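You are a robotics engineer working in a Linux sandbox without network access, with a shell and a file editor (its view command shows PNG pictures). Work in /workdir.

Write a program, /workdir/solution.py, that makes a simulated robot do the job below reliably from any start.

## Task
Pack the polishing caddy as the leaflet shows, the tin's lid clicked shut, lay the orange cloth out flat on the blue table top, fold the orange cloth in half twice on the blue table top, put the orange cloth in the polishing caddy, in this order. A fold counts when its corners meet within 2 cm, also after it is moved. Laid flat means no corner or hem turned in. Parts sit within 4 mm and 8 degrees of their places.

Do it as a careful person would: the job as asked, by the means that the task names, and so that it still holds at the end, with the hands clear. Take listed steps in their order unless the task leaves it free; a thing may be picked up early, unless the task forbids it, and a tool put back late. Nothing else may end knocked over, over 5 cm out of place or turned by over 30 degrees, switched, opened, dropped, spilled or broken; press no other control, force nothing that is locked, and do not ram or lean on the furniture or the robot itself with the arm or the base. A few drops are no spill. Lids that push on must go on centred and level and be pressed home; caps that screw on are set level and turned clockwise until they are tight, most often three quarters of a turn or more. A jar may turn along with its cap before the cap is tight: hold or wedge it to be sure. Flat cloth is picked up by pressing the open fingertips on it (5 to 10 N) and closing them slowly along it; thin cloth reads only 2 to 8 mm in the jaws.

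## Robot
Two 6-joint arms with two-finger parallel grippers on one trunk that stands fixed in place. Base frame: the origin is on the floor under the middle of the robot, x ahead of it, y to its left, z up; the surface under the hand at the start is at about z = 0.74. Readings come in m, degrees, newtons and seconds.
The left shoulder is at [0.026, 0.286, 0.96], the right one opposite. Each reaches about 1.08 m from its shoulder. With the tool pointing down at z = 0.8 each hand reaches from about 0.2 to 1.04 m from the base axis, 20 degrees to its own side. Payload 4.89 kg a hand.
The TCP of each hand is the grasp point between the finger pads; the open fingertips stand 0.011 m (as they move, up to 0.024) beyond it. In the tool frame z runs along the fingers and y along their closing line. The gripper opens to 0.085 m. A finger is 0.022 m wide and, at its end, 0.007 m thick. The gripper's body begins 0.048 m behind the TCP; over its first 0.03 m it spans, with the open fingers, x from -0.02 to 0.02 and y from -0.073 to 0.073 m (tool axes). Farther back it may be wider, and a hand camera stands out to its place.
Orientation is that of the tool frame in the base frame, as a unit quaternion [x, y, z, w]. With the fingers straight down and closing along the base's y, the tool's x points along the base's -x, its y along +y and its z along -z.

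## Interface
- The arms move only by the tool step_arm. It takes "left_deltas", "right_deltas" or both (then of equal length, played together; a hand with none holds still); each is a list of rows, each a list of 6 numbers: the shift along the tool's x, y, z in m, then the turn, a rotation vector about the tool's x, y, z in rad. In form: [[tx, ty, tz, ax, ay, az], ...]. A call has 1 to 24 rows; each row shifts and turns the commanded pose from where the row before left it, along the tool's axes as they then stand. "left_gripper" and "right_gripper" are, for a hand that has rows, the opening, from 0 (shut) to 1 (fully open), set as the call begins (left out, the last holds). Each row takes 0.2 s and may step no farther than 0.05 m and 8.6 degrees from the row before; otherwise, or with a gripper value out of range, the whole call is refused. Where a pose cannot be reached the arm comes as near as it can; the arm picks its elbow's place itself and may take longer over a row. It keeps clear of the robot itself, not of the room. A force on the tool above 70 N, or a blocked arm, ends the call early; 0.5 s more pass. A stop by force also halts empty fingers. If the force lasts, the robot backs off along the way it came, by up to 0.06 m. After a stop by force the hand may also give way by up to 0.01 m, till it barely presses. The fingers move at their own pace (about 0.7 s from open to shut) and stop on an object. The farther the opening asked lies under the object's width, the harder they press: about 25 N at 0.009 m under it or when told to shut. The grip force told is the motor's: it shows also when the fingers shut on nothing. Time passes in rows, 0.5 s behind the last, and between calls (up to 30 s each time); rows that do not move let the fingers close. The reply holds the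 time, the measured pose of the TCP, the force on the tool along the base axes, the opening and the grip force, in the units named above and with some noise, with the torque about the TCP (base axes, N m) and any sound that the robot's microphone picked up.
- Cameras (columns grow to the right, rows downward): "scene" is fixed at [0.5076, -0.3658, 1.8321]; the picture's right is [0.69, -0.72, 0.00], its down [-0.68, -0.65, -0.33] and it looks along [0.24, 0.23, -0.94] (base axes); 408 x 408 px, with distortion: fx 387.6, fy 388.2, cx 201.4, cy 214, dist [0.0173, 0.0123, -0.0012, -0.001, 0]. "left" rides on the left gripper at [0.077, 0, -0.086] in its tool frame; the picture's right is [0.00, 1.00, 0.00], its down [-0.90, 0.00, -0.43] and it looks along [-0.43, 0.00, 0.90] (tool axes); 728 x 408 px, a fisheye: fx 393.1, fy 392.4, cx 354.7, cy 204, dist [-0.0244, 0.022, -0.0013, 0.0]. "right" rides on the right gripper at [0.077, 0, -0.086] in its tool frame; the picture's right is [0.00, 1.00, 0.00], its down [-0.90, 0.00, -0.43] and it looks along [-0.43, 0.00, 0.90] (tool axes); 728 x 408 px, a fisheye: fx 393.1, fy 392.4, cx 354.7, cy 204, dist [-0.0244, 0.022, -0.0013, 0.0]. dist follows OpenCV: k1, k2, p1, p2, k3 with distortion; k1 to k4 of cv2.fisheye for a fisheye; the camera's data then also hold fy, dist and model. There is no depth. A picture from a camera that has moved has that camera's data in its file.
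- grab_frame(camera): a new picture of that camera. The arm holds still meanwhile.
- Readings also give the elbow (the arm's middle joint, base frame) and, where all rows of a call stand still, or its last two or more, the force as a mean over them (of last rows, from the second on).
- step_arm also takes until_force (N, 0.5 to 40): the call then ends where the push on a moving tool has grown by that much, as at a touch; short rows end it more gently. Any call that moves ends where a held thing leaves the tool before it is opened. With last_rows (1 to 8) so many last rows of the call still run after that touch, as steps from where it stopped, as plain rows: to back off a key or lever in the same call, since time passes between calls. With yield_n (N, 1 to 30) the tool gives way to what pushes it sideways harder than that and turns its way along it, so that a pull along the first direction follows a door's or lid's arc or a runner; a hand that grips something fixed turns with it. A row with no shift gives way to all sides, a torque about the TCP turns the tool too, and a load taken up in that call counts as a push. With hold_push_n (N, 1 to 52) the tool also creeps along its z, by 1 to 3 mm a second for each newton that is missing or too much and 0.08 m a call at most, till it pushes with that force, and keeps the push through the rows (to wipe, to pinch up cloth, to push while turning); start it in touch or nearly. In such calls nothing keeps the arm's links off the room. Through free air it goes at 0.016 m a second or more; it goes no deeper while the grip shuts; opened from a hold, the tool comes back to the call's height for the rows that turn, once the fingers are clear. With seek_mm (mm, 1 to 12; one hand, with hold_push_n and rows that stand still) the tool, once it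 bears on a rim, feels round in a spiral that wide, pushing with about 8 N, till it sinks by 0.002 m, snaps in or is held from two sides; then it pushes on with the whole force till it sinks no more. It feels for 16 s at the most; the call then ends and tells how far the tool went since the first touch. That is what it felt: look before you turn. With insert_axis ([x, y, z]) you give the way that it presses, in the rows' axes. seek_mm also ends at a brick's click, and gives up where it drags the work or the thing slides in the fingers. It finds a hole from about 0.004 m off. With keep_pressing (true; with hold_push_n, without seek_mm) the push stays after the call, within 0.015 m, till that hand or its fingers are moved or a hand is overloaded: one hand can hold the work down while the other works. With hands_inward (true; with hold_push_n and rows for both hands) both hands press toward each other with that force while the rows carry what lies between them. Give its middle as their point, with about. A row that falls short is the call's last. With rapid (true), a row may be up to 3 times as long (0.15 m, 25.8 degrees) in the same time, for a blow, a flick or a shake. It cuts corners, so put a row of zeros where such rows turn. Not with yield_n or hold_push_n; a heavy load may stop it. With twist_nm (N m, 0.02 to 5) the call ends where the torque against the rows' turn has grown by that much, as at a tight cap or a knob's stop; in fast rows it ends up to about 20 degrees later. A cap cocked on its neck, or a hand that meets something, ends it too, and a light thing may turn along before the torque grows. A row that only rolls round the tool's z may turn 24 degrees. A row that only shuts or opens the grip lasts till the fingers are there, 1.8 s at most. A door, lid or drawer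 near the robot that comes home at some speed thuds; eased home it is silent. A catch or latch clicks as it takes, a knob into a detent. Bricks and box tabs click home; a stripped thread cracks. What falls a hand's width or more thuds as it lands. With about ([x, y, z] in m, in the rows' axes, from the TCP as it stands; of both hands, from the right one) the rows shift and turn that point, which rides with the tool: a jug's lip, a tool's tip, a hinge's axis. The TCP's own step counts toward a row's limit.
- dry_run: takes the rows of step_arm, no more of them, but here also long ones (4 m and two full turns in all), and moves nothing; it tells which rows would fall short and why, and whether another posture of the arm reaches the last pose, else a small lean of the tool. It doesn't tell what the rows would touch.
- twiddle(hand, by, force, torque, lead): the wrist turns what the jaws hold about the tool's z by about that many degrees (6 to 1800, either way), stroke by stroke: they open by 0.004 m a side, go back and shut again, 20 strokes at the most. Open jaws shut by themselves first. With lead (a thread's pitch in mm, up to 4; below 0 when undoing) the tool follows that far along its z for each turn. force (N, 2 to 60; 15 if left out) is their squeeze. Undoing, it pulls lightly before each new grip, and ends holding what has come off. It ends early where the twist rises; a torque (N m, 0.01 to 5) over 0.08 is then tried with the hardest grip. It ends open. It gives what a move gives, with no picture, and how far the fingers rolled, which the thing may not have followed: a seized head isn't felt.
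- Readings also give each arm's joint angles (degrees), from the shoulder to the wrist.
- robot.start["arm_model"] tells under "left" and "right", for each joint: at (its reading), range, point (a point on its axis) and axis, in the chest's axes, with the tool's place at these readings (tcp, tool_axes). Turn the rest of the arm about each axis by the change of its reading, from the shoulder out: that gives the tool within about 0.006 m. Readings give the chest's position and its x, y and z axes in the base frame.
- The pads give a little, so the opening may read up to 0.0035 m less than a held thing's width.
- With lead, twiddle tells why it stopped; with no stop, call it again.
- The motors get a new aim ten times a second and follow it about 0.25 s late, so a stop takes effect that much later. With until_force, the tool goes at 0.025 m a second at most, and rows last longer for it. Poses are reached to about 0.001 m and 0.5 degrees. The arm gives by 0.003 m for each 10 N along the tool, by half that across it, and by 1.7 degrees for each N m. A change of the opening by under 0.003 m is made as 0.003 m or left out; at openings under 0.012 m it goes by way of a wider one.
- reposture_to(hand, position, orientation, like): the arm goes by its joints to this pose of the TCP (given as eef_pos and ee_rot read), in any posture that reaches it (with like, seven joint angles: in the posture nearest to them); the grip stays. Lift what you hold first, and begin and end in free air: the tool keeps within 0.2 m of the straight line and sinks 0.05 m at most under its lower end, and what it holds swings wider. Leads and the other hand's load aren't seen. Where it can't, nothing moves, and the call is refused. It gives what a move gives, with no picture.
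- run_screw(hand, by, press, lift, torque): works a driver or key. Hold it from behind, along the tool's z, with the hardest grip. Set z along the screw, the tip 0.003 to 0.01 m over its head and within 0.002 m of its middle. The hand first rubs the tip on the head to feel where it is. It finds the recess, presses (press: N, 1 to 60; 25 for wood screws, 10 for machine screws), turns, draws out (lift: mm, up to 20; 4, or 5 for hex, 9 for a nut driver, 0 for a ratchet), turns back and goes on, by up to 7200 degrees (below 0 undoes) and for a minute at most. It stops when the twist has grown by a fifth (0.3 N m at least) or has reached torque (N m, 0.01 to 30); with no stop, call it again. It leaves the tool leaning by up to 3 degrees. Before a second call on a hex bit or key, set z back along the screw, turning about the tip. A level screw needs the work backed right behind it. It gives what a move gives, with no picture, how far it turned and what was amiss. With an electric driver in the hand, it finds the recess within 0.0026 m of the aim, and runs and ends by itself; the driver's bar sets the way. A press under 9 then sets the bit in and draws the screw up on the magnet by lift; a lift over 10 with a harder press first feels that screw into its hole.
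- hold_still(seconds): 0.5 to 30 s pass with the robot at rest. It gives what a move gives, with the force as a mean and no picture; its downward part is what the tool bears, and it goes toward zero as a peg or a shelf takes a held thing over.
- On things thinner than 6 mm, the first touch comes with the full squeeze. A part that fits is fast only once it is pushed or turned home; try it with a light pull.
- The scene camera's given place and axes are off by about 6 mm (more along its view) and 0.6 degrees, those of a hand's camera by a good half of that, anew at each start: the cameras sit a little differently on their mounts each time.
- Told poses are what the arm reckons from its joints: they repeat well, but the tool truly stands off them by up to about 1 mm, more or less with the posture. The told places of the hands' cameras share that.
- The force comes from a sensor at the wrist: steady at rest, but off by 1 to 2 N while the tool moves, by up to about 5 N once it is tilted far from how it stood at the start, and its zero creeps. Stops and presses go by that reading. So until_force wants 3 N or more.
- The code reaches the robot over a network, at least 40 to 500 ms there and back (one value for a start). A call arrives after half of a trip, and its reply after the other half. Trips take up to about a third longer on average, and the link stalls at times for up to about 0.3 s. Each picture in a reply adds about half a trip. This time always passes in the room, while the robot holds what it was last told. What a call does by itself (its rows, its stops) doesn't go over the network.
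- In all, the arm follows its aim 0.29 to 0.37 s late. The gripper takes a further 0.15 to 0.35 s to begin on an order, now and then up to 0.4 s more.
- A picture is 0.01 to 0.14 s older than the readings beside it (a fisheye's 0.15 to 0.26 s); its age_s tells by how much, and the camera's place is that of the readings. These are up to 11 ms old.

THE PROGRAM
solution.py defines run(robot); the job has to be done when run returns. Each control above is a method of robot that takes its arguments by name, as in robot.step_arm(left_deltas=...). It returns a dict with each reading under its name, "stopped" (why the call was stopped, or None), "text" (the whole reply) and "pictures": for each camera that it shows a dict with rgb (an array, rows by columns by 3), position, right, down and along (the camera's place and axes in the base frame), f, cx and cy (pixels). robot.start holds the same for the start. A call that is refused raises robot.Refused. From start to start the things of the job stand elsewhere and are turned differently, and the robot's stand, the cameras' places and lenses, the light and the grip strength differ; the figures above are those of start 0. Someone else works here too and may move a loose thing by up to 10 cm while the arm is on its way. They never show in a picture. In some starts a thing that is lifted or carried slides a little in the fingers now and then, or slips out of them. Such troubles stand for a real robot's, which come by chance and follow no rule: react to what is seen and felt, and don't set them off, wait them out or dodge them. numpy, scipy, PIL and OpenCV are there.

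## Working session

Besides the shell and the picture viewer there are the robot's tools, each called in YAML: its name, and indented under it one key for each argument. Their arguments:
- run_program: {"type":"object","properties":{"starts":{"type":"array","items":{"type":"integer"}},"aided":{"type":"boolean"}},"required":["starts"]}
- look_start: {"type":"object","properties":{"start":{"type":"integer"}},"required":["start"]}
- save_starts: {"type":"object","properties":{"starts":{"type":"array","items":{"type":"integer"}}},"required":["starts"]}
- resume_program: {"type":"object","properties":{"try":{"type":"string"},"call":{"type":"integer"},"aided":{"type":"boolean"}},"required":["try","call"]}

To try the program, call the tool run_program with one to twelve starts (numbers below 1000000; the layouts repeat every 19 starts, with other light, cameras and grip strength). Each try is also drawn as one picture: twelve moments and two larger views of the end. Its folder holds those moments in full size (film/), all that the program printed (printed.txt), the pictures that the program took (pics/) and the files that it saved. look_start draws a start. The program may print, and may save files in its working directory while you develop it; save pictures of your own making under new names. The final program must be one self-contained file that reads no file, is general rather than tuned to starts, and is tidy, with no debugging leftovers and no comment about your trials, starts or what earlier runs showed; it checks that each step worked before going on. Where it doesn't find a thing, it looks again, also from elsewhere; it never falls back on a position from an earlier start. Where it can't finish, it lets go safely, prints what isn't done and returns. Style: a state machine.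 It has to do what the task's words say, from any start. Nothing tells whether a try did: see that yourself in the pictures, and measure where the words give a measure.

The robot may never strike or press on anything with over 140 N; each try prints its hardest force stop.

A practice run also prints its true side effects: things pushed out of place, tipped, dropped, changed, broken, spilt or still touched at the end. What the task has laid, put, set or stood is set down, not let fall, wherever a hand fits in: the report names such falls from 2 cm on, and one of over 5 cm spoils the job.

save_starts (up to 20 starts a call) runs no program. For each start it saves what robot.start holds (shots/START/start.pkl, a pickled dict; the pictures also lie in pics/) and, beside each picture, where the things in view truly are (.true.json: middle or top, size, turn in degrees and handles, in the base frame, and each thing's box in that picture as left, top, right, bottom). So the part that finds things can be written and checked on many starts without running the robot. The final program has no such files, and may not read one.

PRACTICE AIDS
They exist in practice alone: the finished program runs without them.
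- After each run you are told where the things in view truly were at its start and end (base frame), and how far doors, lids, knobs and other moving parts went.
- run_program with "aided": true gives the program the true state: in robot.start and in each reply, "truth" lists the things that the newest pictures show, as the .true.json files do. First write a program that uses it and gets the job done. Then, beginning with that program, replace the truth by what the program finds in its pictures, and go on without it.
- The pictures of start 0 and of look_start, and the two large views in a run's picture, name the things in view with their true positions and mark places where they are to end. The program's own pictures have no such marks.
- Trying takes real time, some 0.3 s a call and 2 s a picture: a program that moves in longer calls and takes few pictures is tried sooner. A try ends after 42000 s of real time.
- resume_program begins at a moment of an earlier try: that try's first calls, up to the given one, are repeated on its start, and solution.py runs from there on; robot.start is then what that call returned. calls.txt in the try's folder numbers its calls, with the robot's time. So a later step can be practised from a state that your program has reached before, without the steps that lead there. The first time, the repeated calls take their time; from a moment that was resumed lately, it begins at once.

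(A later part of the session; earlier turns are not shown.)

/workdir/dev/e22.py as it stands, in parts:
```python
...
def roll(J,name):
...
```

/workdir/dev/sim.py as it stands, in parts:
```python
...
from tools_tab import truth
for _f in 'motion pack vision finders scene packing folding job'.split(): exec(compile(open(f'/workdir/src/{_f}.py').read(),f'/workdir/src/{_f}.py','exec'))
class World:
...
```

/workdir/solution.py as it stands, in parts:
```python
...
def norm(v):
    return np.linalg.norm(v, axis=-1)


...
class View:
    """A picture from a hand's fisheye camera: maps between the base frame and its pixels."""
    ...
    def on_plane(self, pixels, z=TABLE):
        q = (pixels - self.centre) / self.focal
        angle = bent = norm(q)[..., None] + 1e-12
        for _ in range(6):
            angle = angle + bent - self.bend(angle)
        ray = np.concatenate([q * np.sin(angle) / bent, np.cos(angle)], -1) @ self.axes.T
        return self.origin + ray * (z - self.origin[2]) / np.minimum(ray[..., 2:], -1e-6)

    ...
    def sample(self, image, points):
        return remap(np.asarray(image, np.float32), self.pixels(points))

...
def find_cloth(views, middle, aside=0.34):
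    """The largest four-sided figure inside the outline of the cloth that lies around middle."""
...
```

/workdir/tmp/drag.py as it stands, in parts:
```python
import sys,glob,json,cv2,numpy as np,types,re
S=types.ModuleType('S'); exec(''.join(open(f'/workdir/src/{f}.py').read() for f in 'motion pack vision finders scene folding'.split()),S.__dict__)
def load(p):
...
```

View /workdir/tmp/f2_46.png

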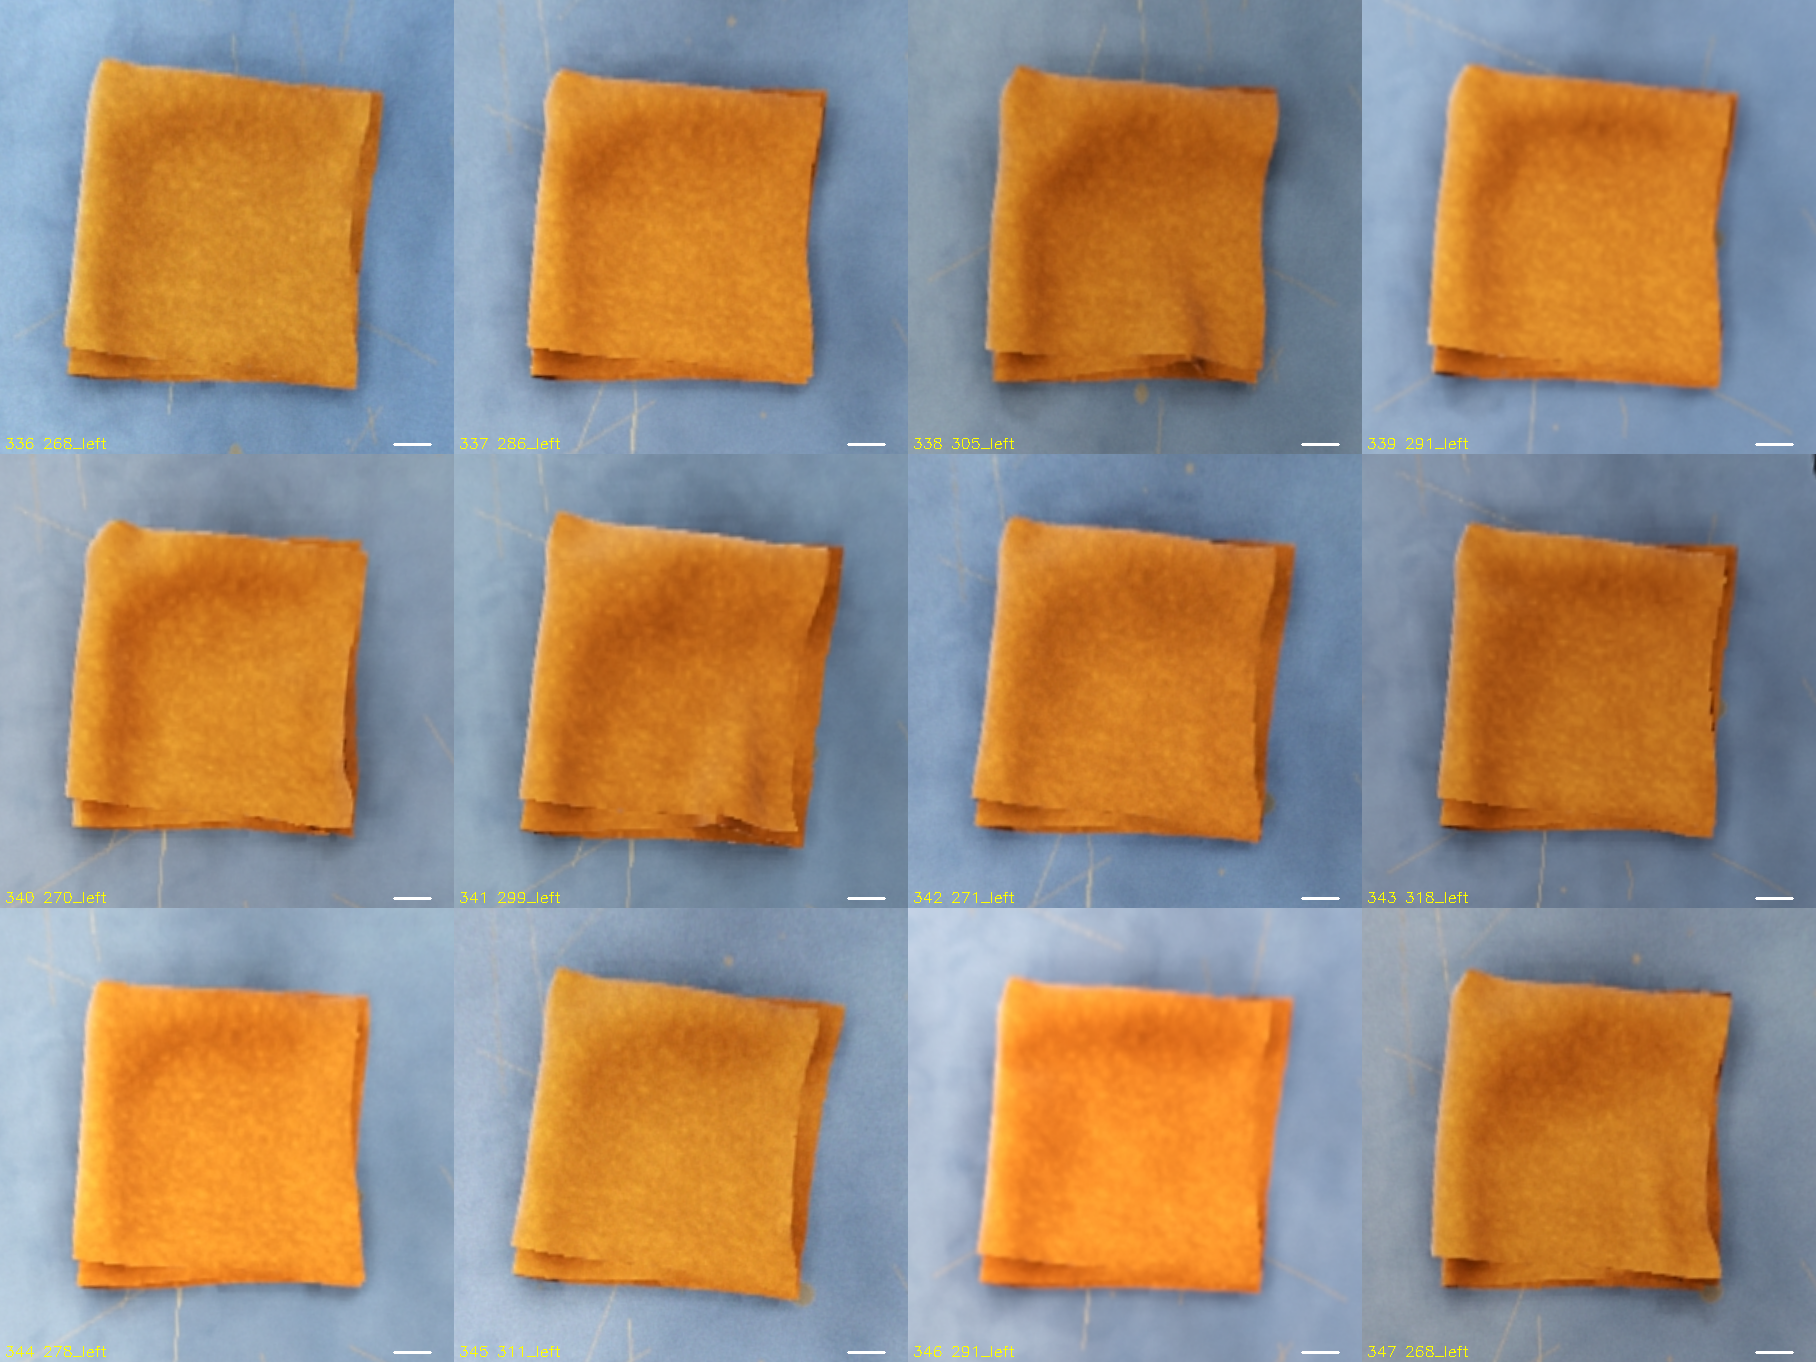

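View /workdir/runs/046_start345/film.png

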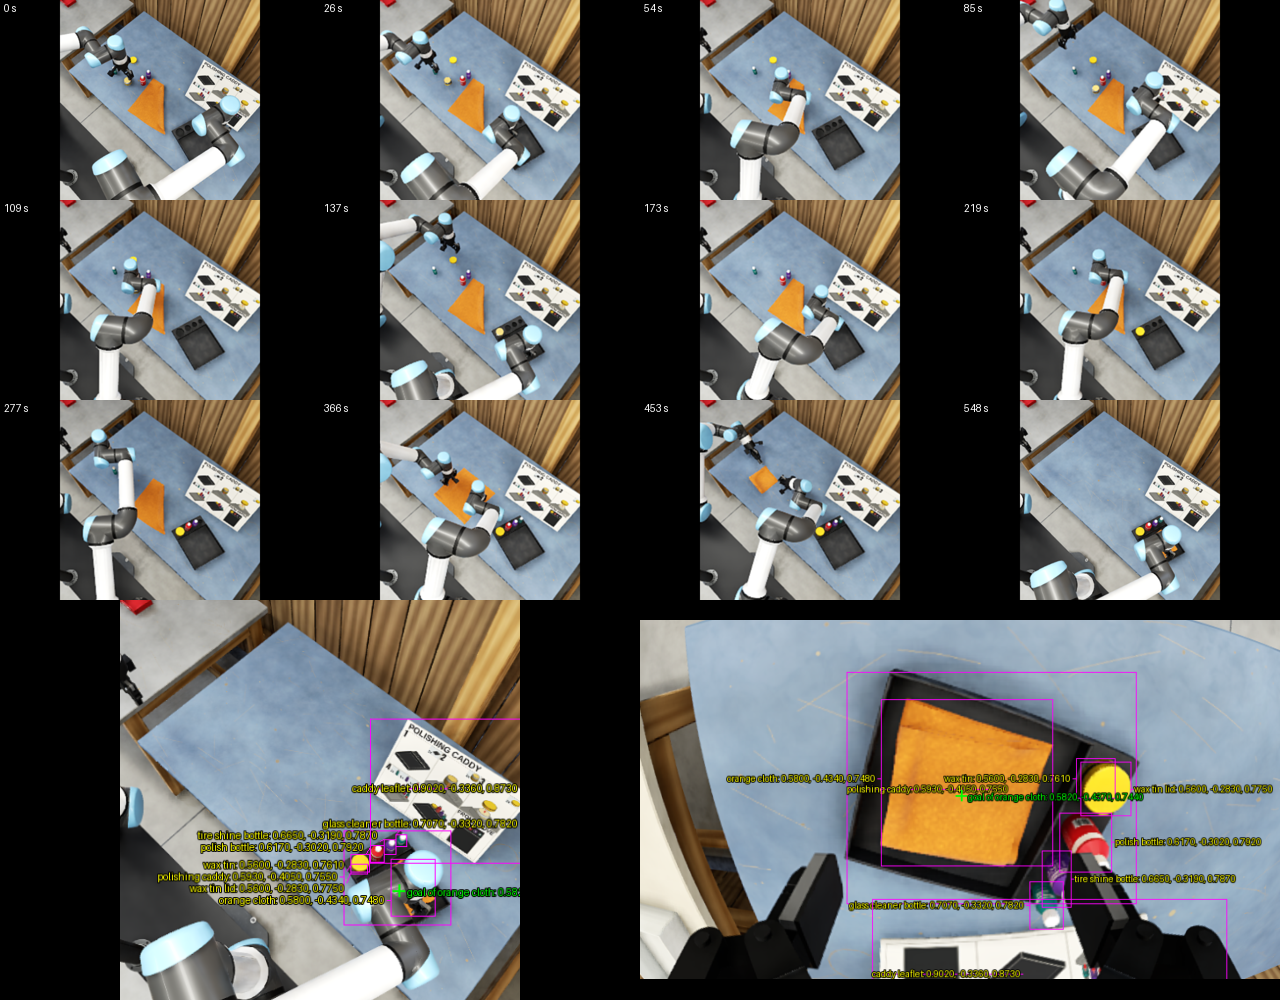

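```bash
cd /workdir && cat > tmp/mid46.py <<'EOF'
import sys,glob,json,cv2,numpy as np,types
S=types.ModuleType('S'); exec(''.join(open(f'/workdir/src/{f}.py').read() for f in 'motion pack vision finders'.split()),S.__dict__)
def load(p):
    d=json.load(open(p[:-4]+'.json')); d['rgb']=cv2.imread(p)[...,::-1]; return S.View(d)
def rect(v,m,label,px=.0014,half=.21):
    n=int(2*half/px); u=np.linspace(-half,half,n)
    g=np.stack([*np.meshgrid(u,-u),np.zeros((n,n))],-1)+[m[0],m[1],.743]
    im=np.ascontiguousarray((v.sample(v.rgb,g)*255).clip(0,255).astype(np.uint8)[...,::-1])
    cv2.line(im,(n-40,n-8),(n-40+int(.02/px),n-8),(255,255,255),2); cv2.putText(im,label,(4,n-6),0,.45,(0,255,255),1); return im
sheets,strips=[],[]
for s in range(336,348):
    P=[p for p in sorted(glob.glob(f'runs/046_start{s}/pics/*.png')) if 'left' in p][-9:-2]; got={}
    for p in P:
        v=load(p); k=S.find_cloth([v],v.on_plane(np.array([[354.,150.]]),.74)[0])
        if k is None: continue
        kind='sheet' if k.area>.085 else 'strip' if .042<k.area<.056 else None
        if kind and kind not in got: got[kind]=rect(v,k.corners.mean(0),f'{s} {p[-12:-9]}'); print(s,kind,np.round(1000*np.linalg.norm(np.roll(k.corners,1,0)-k.corners,axis=1)),end='  ')
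    print(); z=np.zeros((300,300,3),np.uint8); sheets.append(cv2.resize(got.get('sheet',z),(300,300))); strips.append(cv2.resize(got.get('strip',z),(300,300)))
ims=sheets+strips
cv2.imwrite('tmp/mid46.png',np.vstack([np.hstack(ims[i:i+6]) for i in range(0,24,6)]))
EOF
timeout 120 python3 tmp/mid46.py
python3 - <<'EOF'
import glob,cv2,numpy as np
P=[p for p in sorted(glob.glob('/workdir/runs/046_start345/pics/*.png')) if 'right' in p][2:14]
ims=[cv2.putText(cv2.resize(cv2.imread(p),(455,255)),p[-13:-4],(4,20),0,.6,(0,255,255),2) for p in P]
cv2.imwrite('/workdir/tmp/slip345.png',np.vstack([np.hstack(ims[i:i+4]) for i in range(0,12,4)]))
EOF
echo; grep -n "open(\|pickle\|truth\|imwrite\|imread\|np.load\|np.save\|TODO\|debug" solution.py; grep -n "^import\|^from\|print(" solution.py; python3 -m pyflakes solution.py 2>&1 | head; head -20 solution.py
```

```text
336 sheet [309. 318. 311. 315.]  336 strip [146. 308. 147. 317.]  
337 sheet [305. 309. 299. 311.]  337 strip [164. 321. 156. 312.]  
338 sheet [309. 308. 302. 309.]  338 strip [164. 323. 156. 314.]  
339 sheet [314. 308. 314. 306.]  339 strip [167. 323. 159. 320.]  
340 sheet [312. 311. 302. 308.]  340 strip [317. 164. 321. 158.]  
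341 sheet [312. 318. 309. 315.]  341 strip [147. 305. 141. 314.]  
342 sheet [312. 312. 309. 311.]  342 strip [150. 300. 150. 311.]  
343 sheet [302. 309. 302. 306.]  343 strip [161. 315. 156. 308.]  
344 sheet [309. 314. 306. 308.]  344 strip [159. 315. 159. 317.]  
345 sheet [311. 314. 306. 314.]  345 strip [165. 326. 161. 320.]  
346 sheet [308. 312. 305. 312.]  346 strip [165. 318. 156. 318.]  
347 sheet [312. 311. 309. 314.]  347 strip [146. 303. 143. 309.]  

2:import re
3:from collections import Counter, namedtuple
4:from copy import copy
5:from itertools import combinations, product
7:import cv2
8:import numpy as np
9:from scipy.optimize import least_squares
10:from scipy.spatial.transform import Rotation
1774:                print(f"{state} failed: {trouble}")
1783:            print(f"The hands are not parked: {trouble}")
1784:        print("Not done: " + "; ".join(self.undone()) + "." if self.undone() else "The job is done.")
python3.13: No module named pyflakes
"""Packs the polishing caddy, lays the cloth flat, folds it twice and lays it in the caddy's tray."""
import re
from collections import Counter, namedtuple
from copy import copy
from itertools import combinations, product

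import cv2
import numpy as np
from scipy.optimize import least_squares
from scipy.spatial.transform import Rotation

X, Y, Z = np.eye(3)
HANDS = ("left", "right")
TABLE = 0.74                      # height of the table top
FULL = 0.085                      # widest opening of the jaws
TIP = 0.0245                      # how far the shut fingertips stand beyond the TCP
DOWN = np.diag([-1.0, 1.0, -1.0])


class Trouble(Exception):
```

View /workdir/tmp/mid46.png

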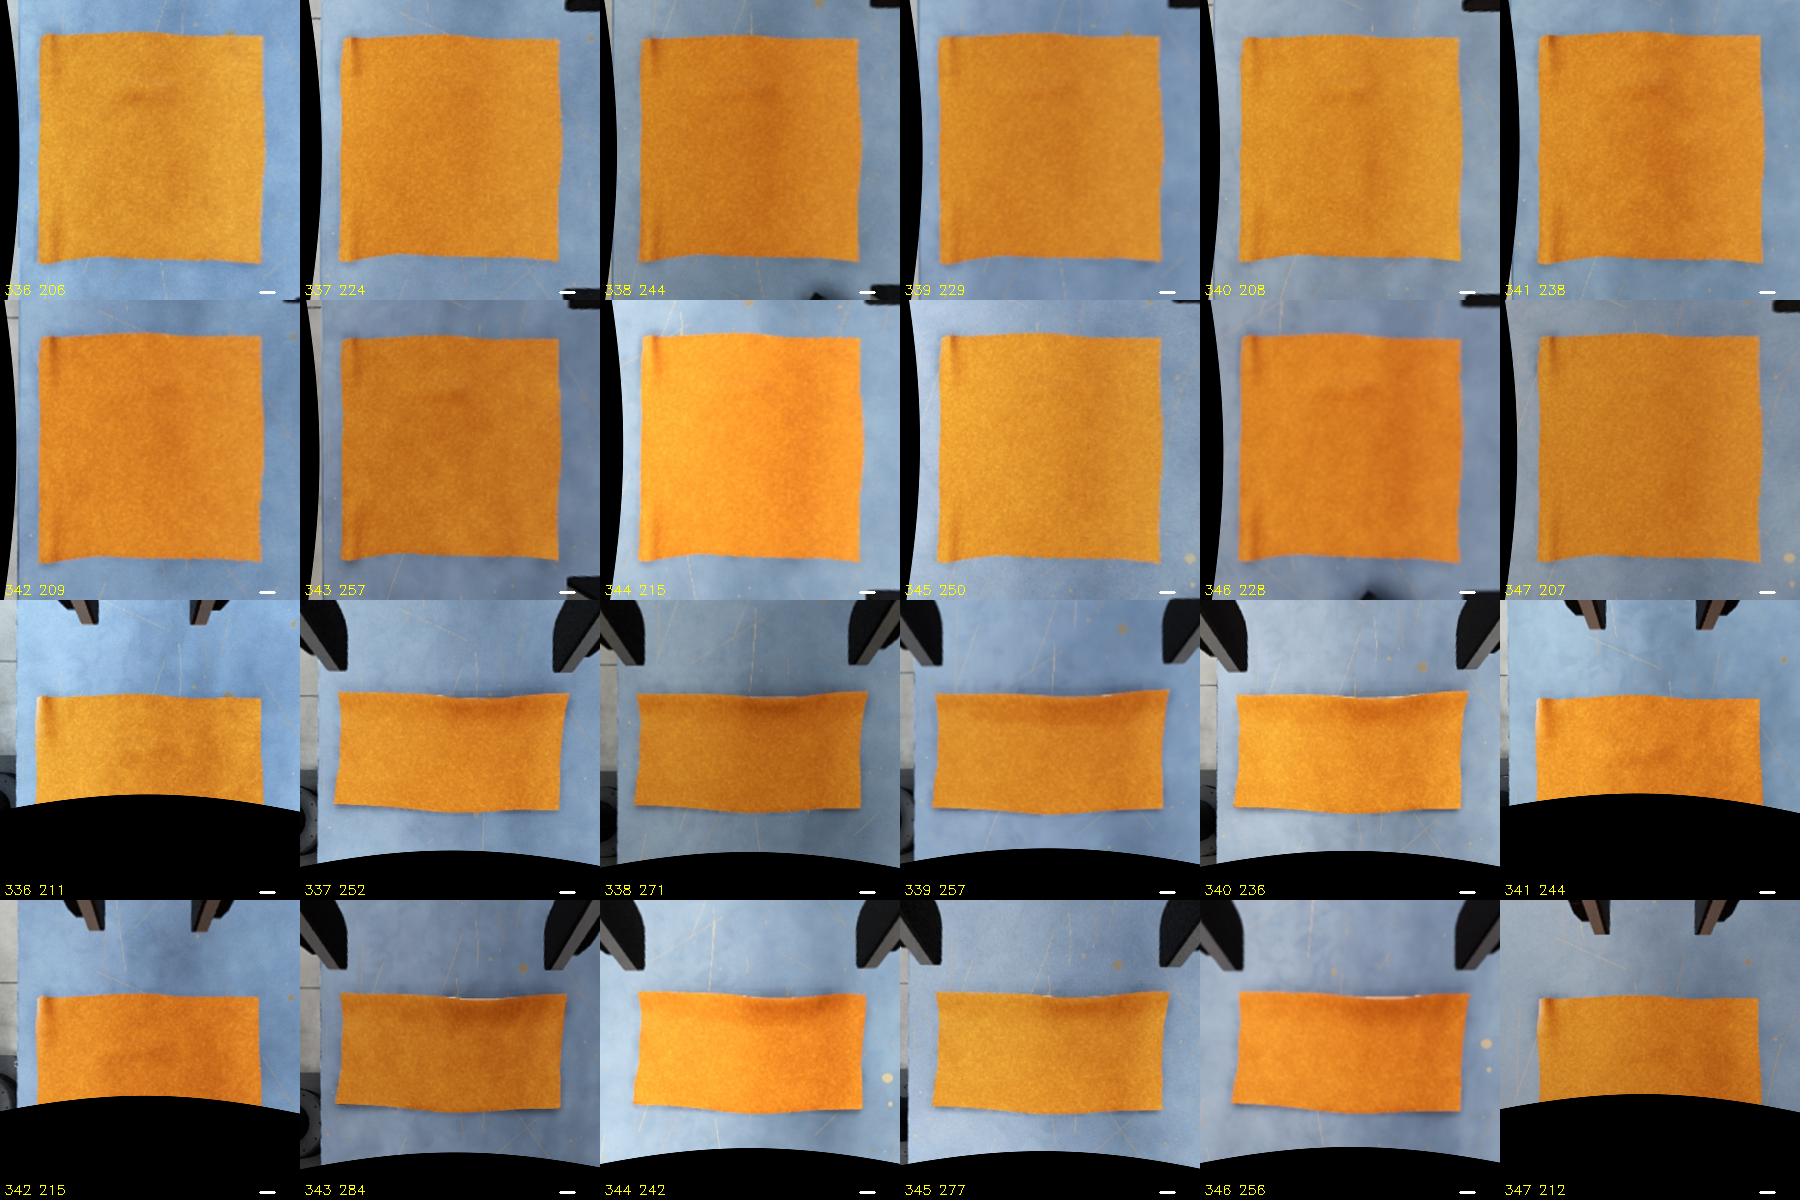

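View /workdir/tmp/slip345.png

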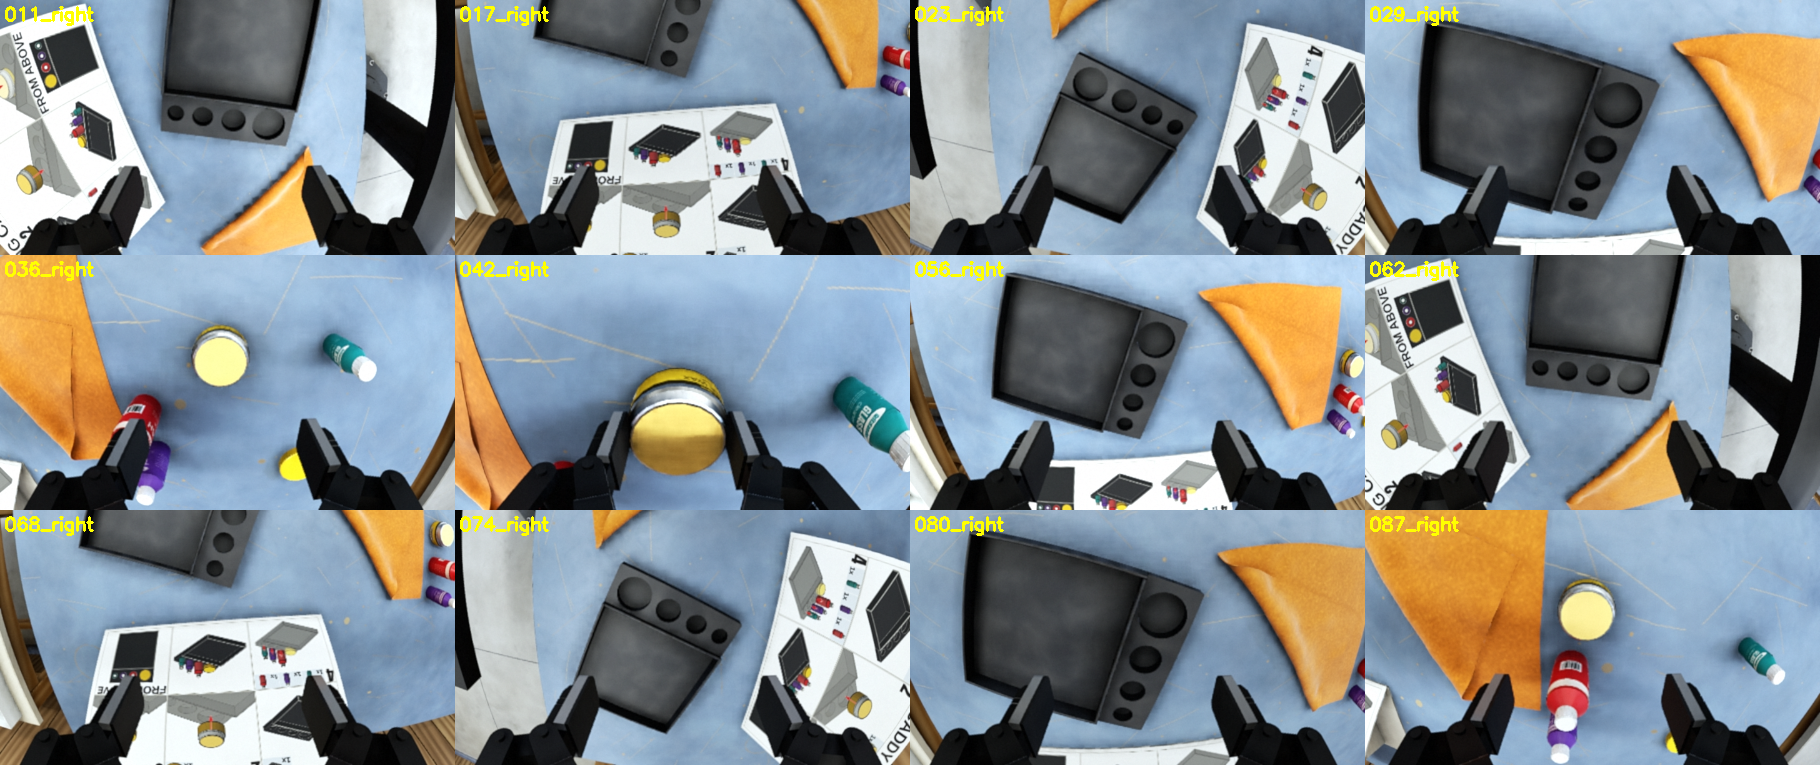

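```bash
cd /workdir && python3 - <<'EOF'
exec(open('tmp/mid46.py').read().split('sheets,strips=')[0])
ims=[]
for s,after in ((336,211),(341,244),(342,215),(347,212)):
    p=[p for p in sorted(glob.glob(f'runs/046_start{s}/pics/*.png')) if 'left' in p and int(p[-12:-9])>after][0]
    v=load(p); k=S.find_cloth([v],v.on_plane(np.array([[354.,150.]]),.74)[0])
    print(s,p[-12:],np.round(1000*np.linalg.norm(np.roll(k.corners,1,0)-k.corners,axis=1))); ims.append(rect(v,k.corners.mean(0),f'{s} {p[-12:-9]}',px=.001))
cv2.imwrite('tmp/strips46.png',np.hstack(ims))
EOF
cmp solution.py runs/046_start347/solution.py && echo "solution.py is the program that was run"
```

```text
336 233_left.png [165. 326. 162. 324.]
341 266_left.png [170. 329. 161. 323.]
342 237_left.png [165. 324. 161. 320.]
347 234_left.png [321. 165. 324. 161.]
solution.py is the program that was run
```

View /workdir/tmp/strips46.png

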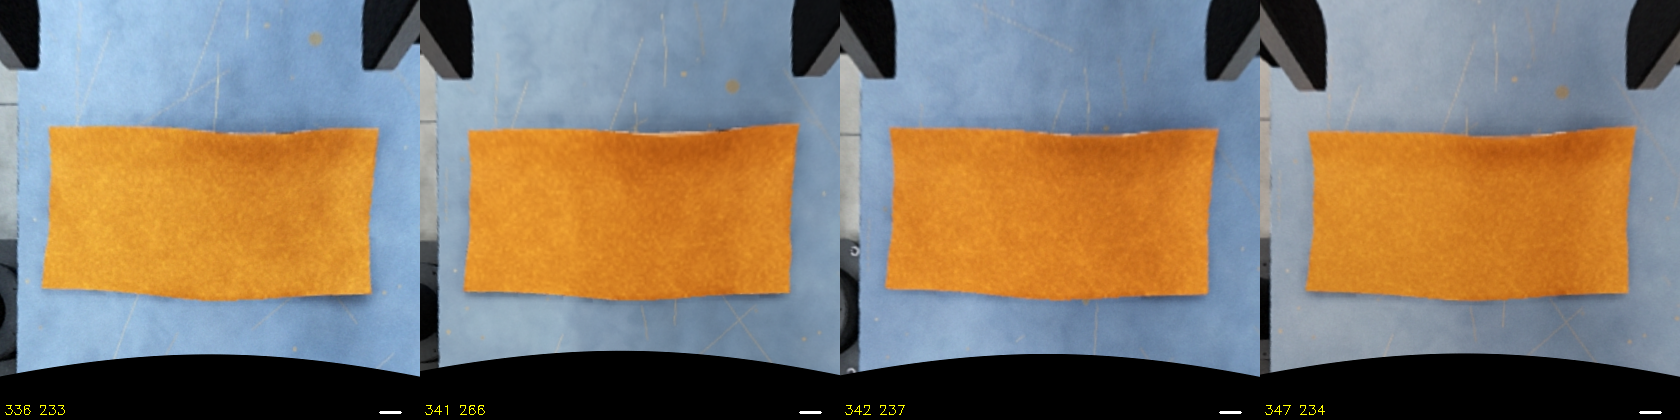

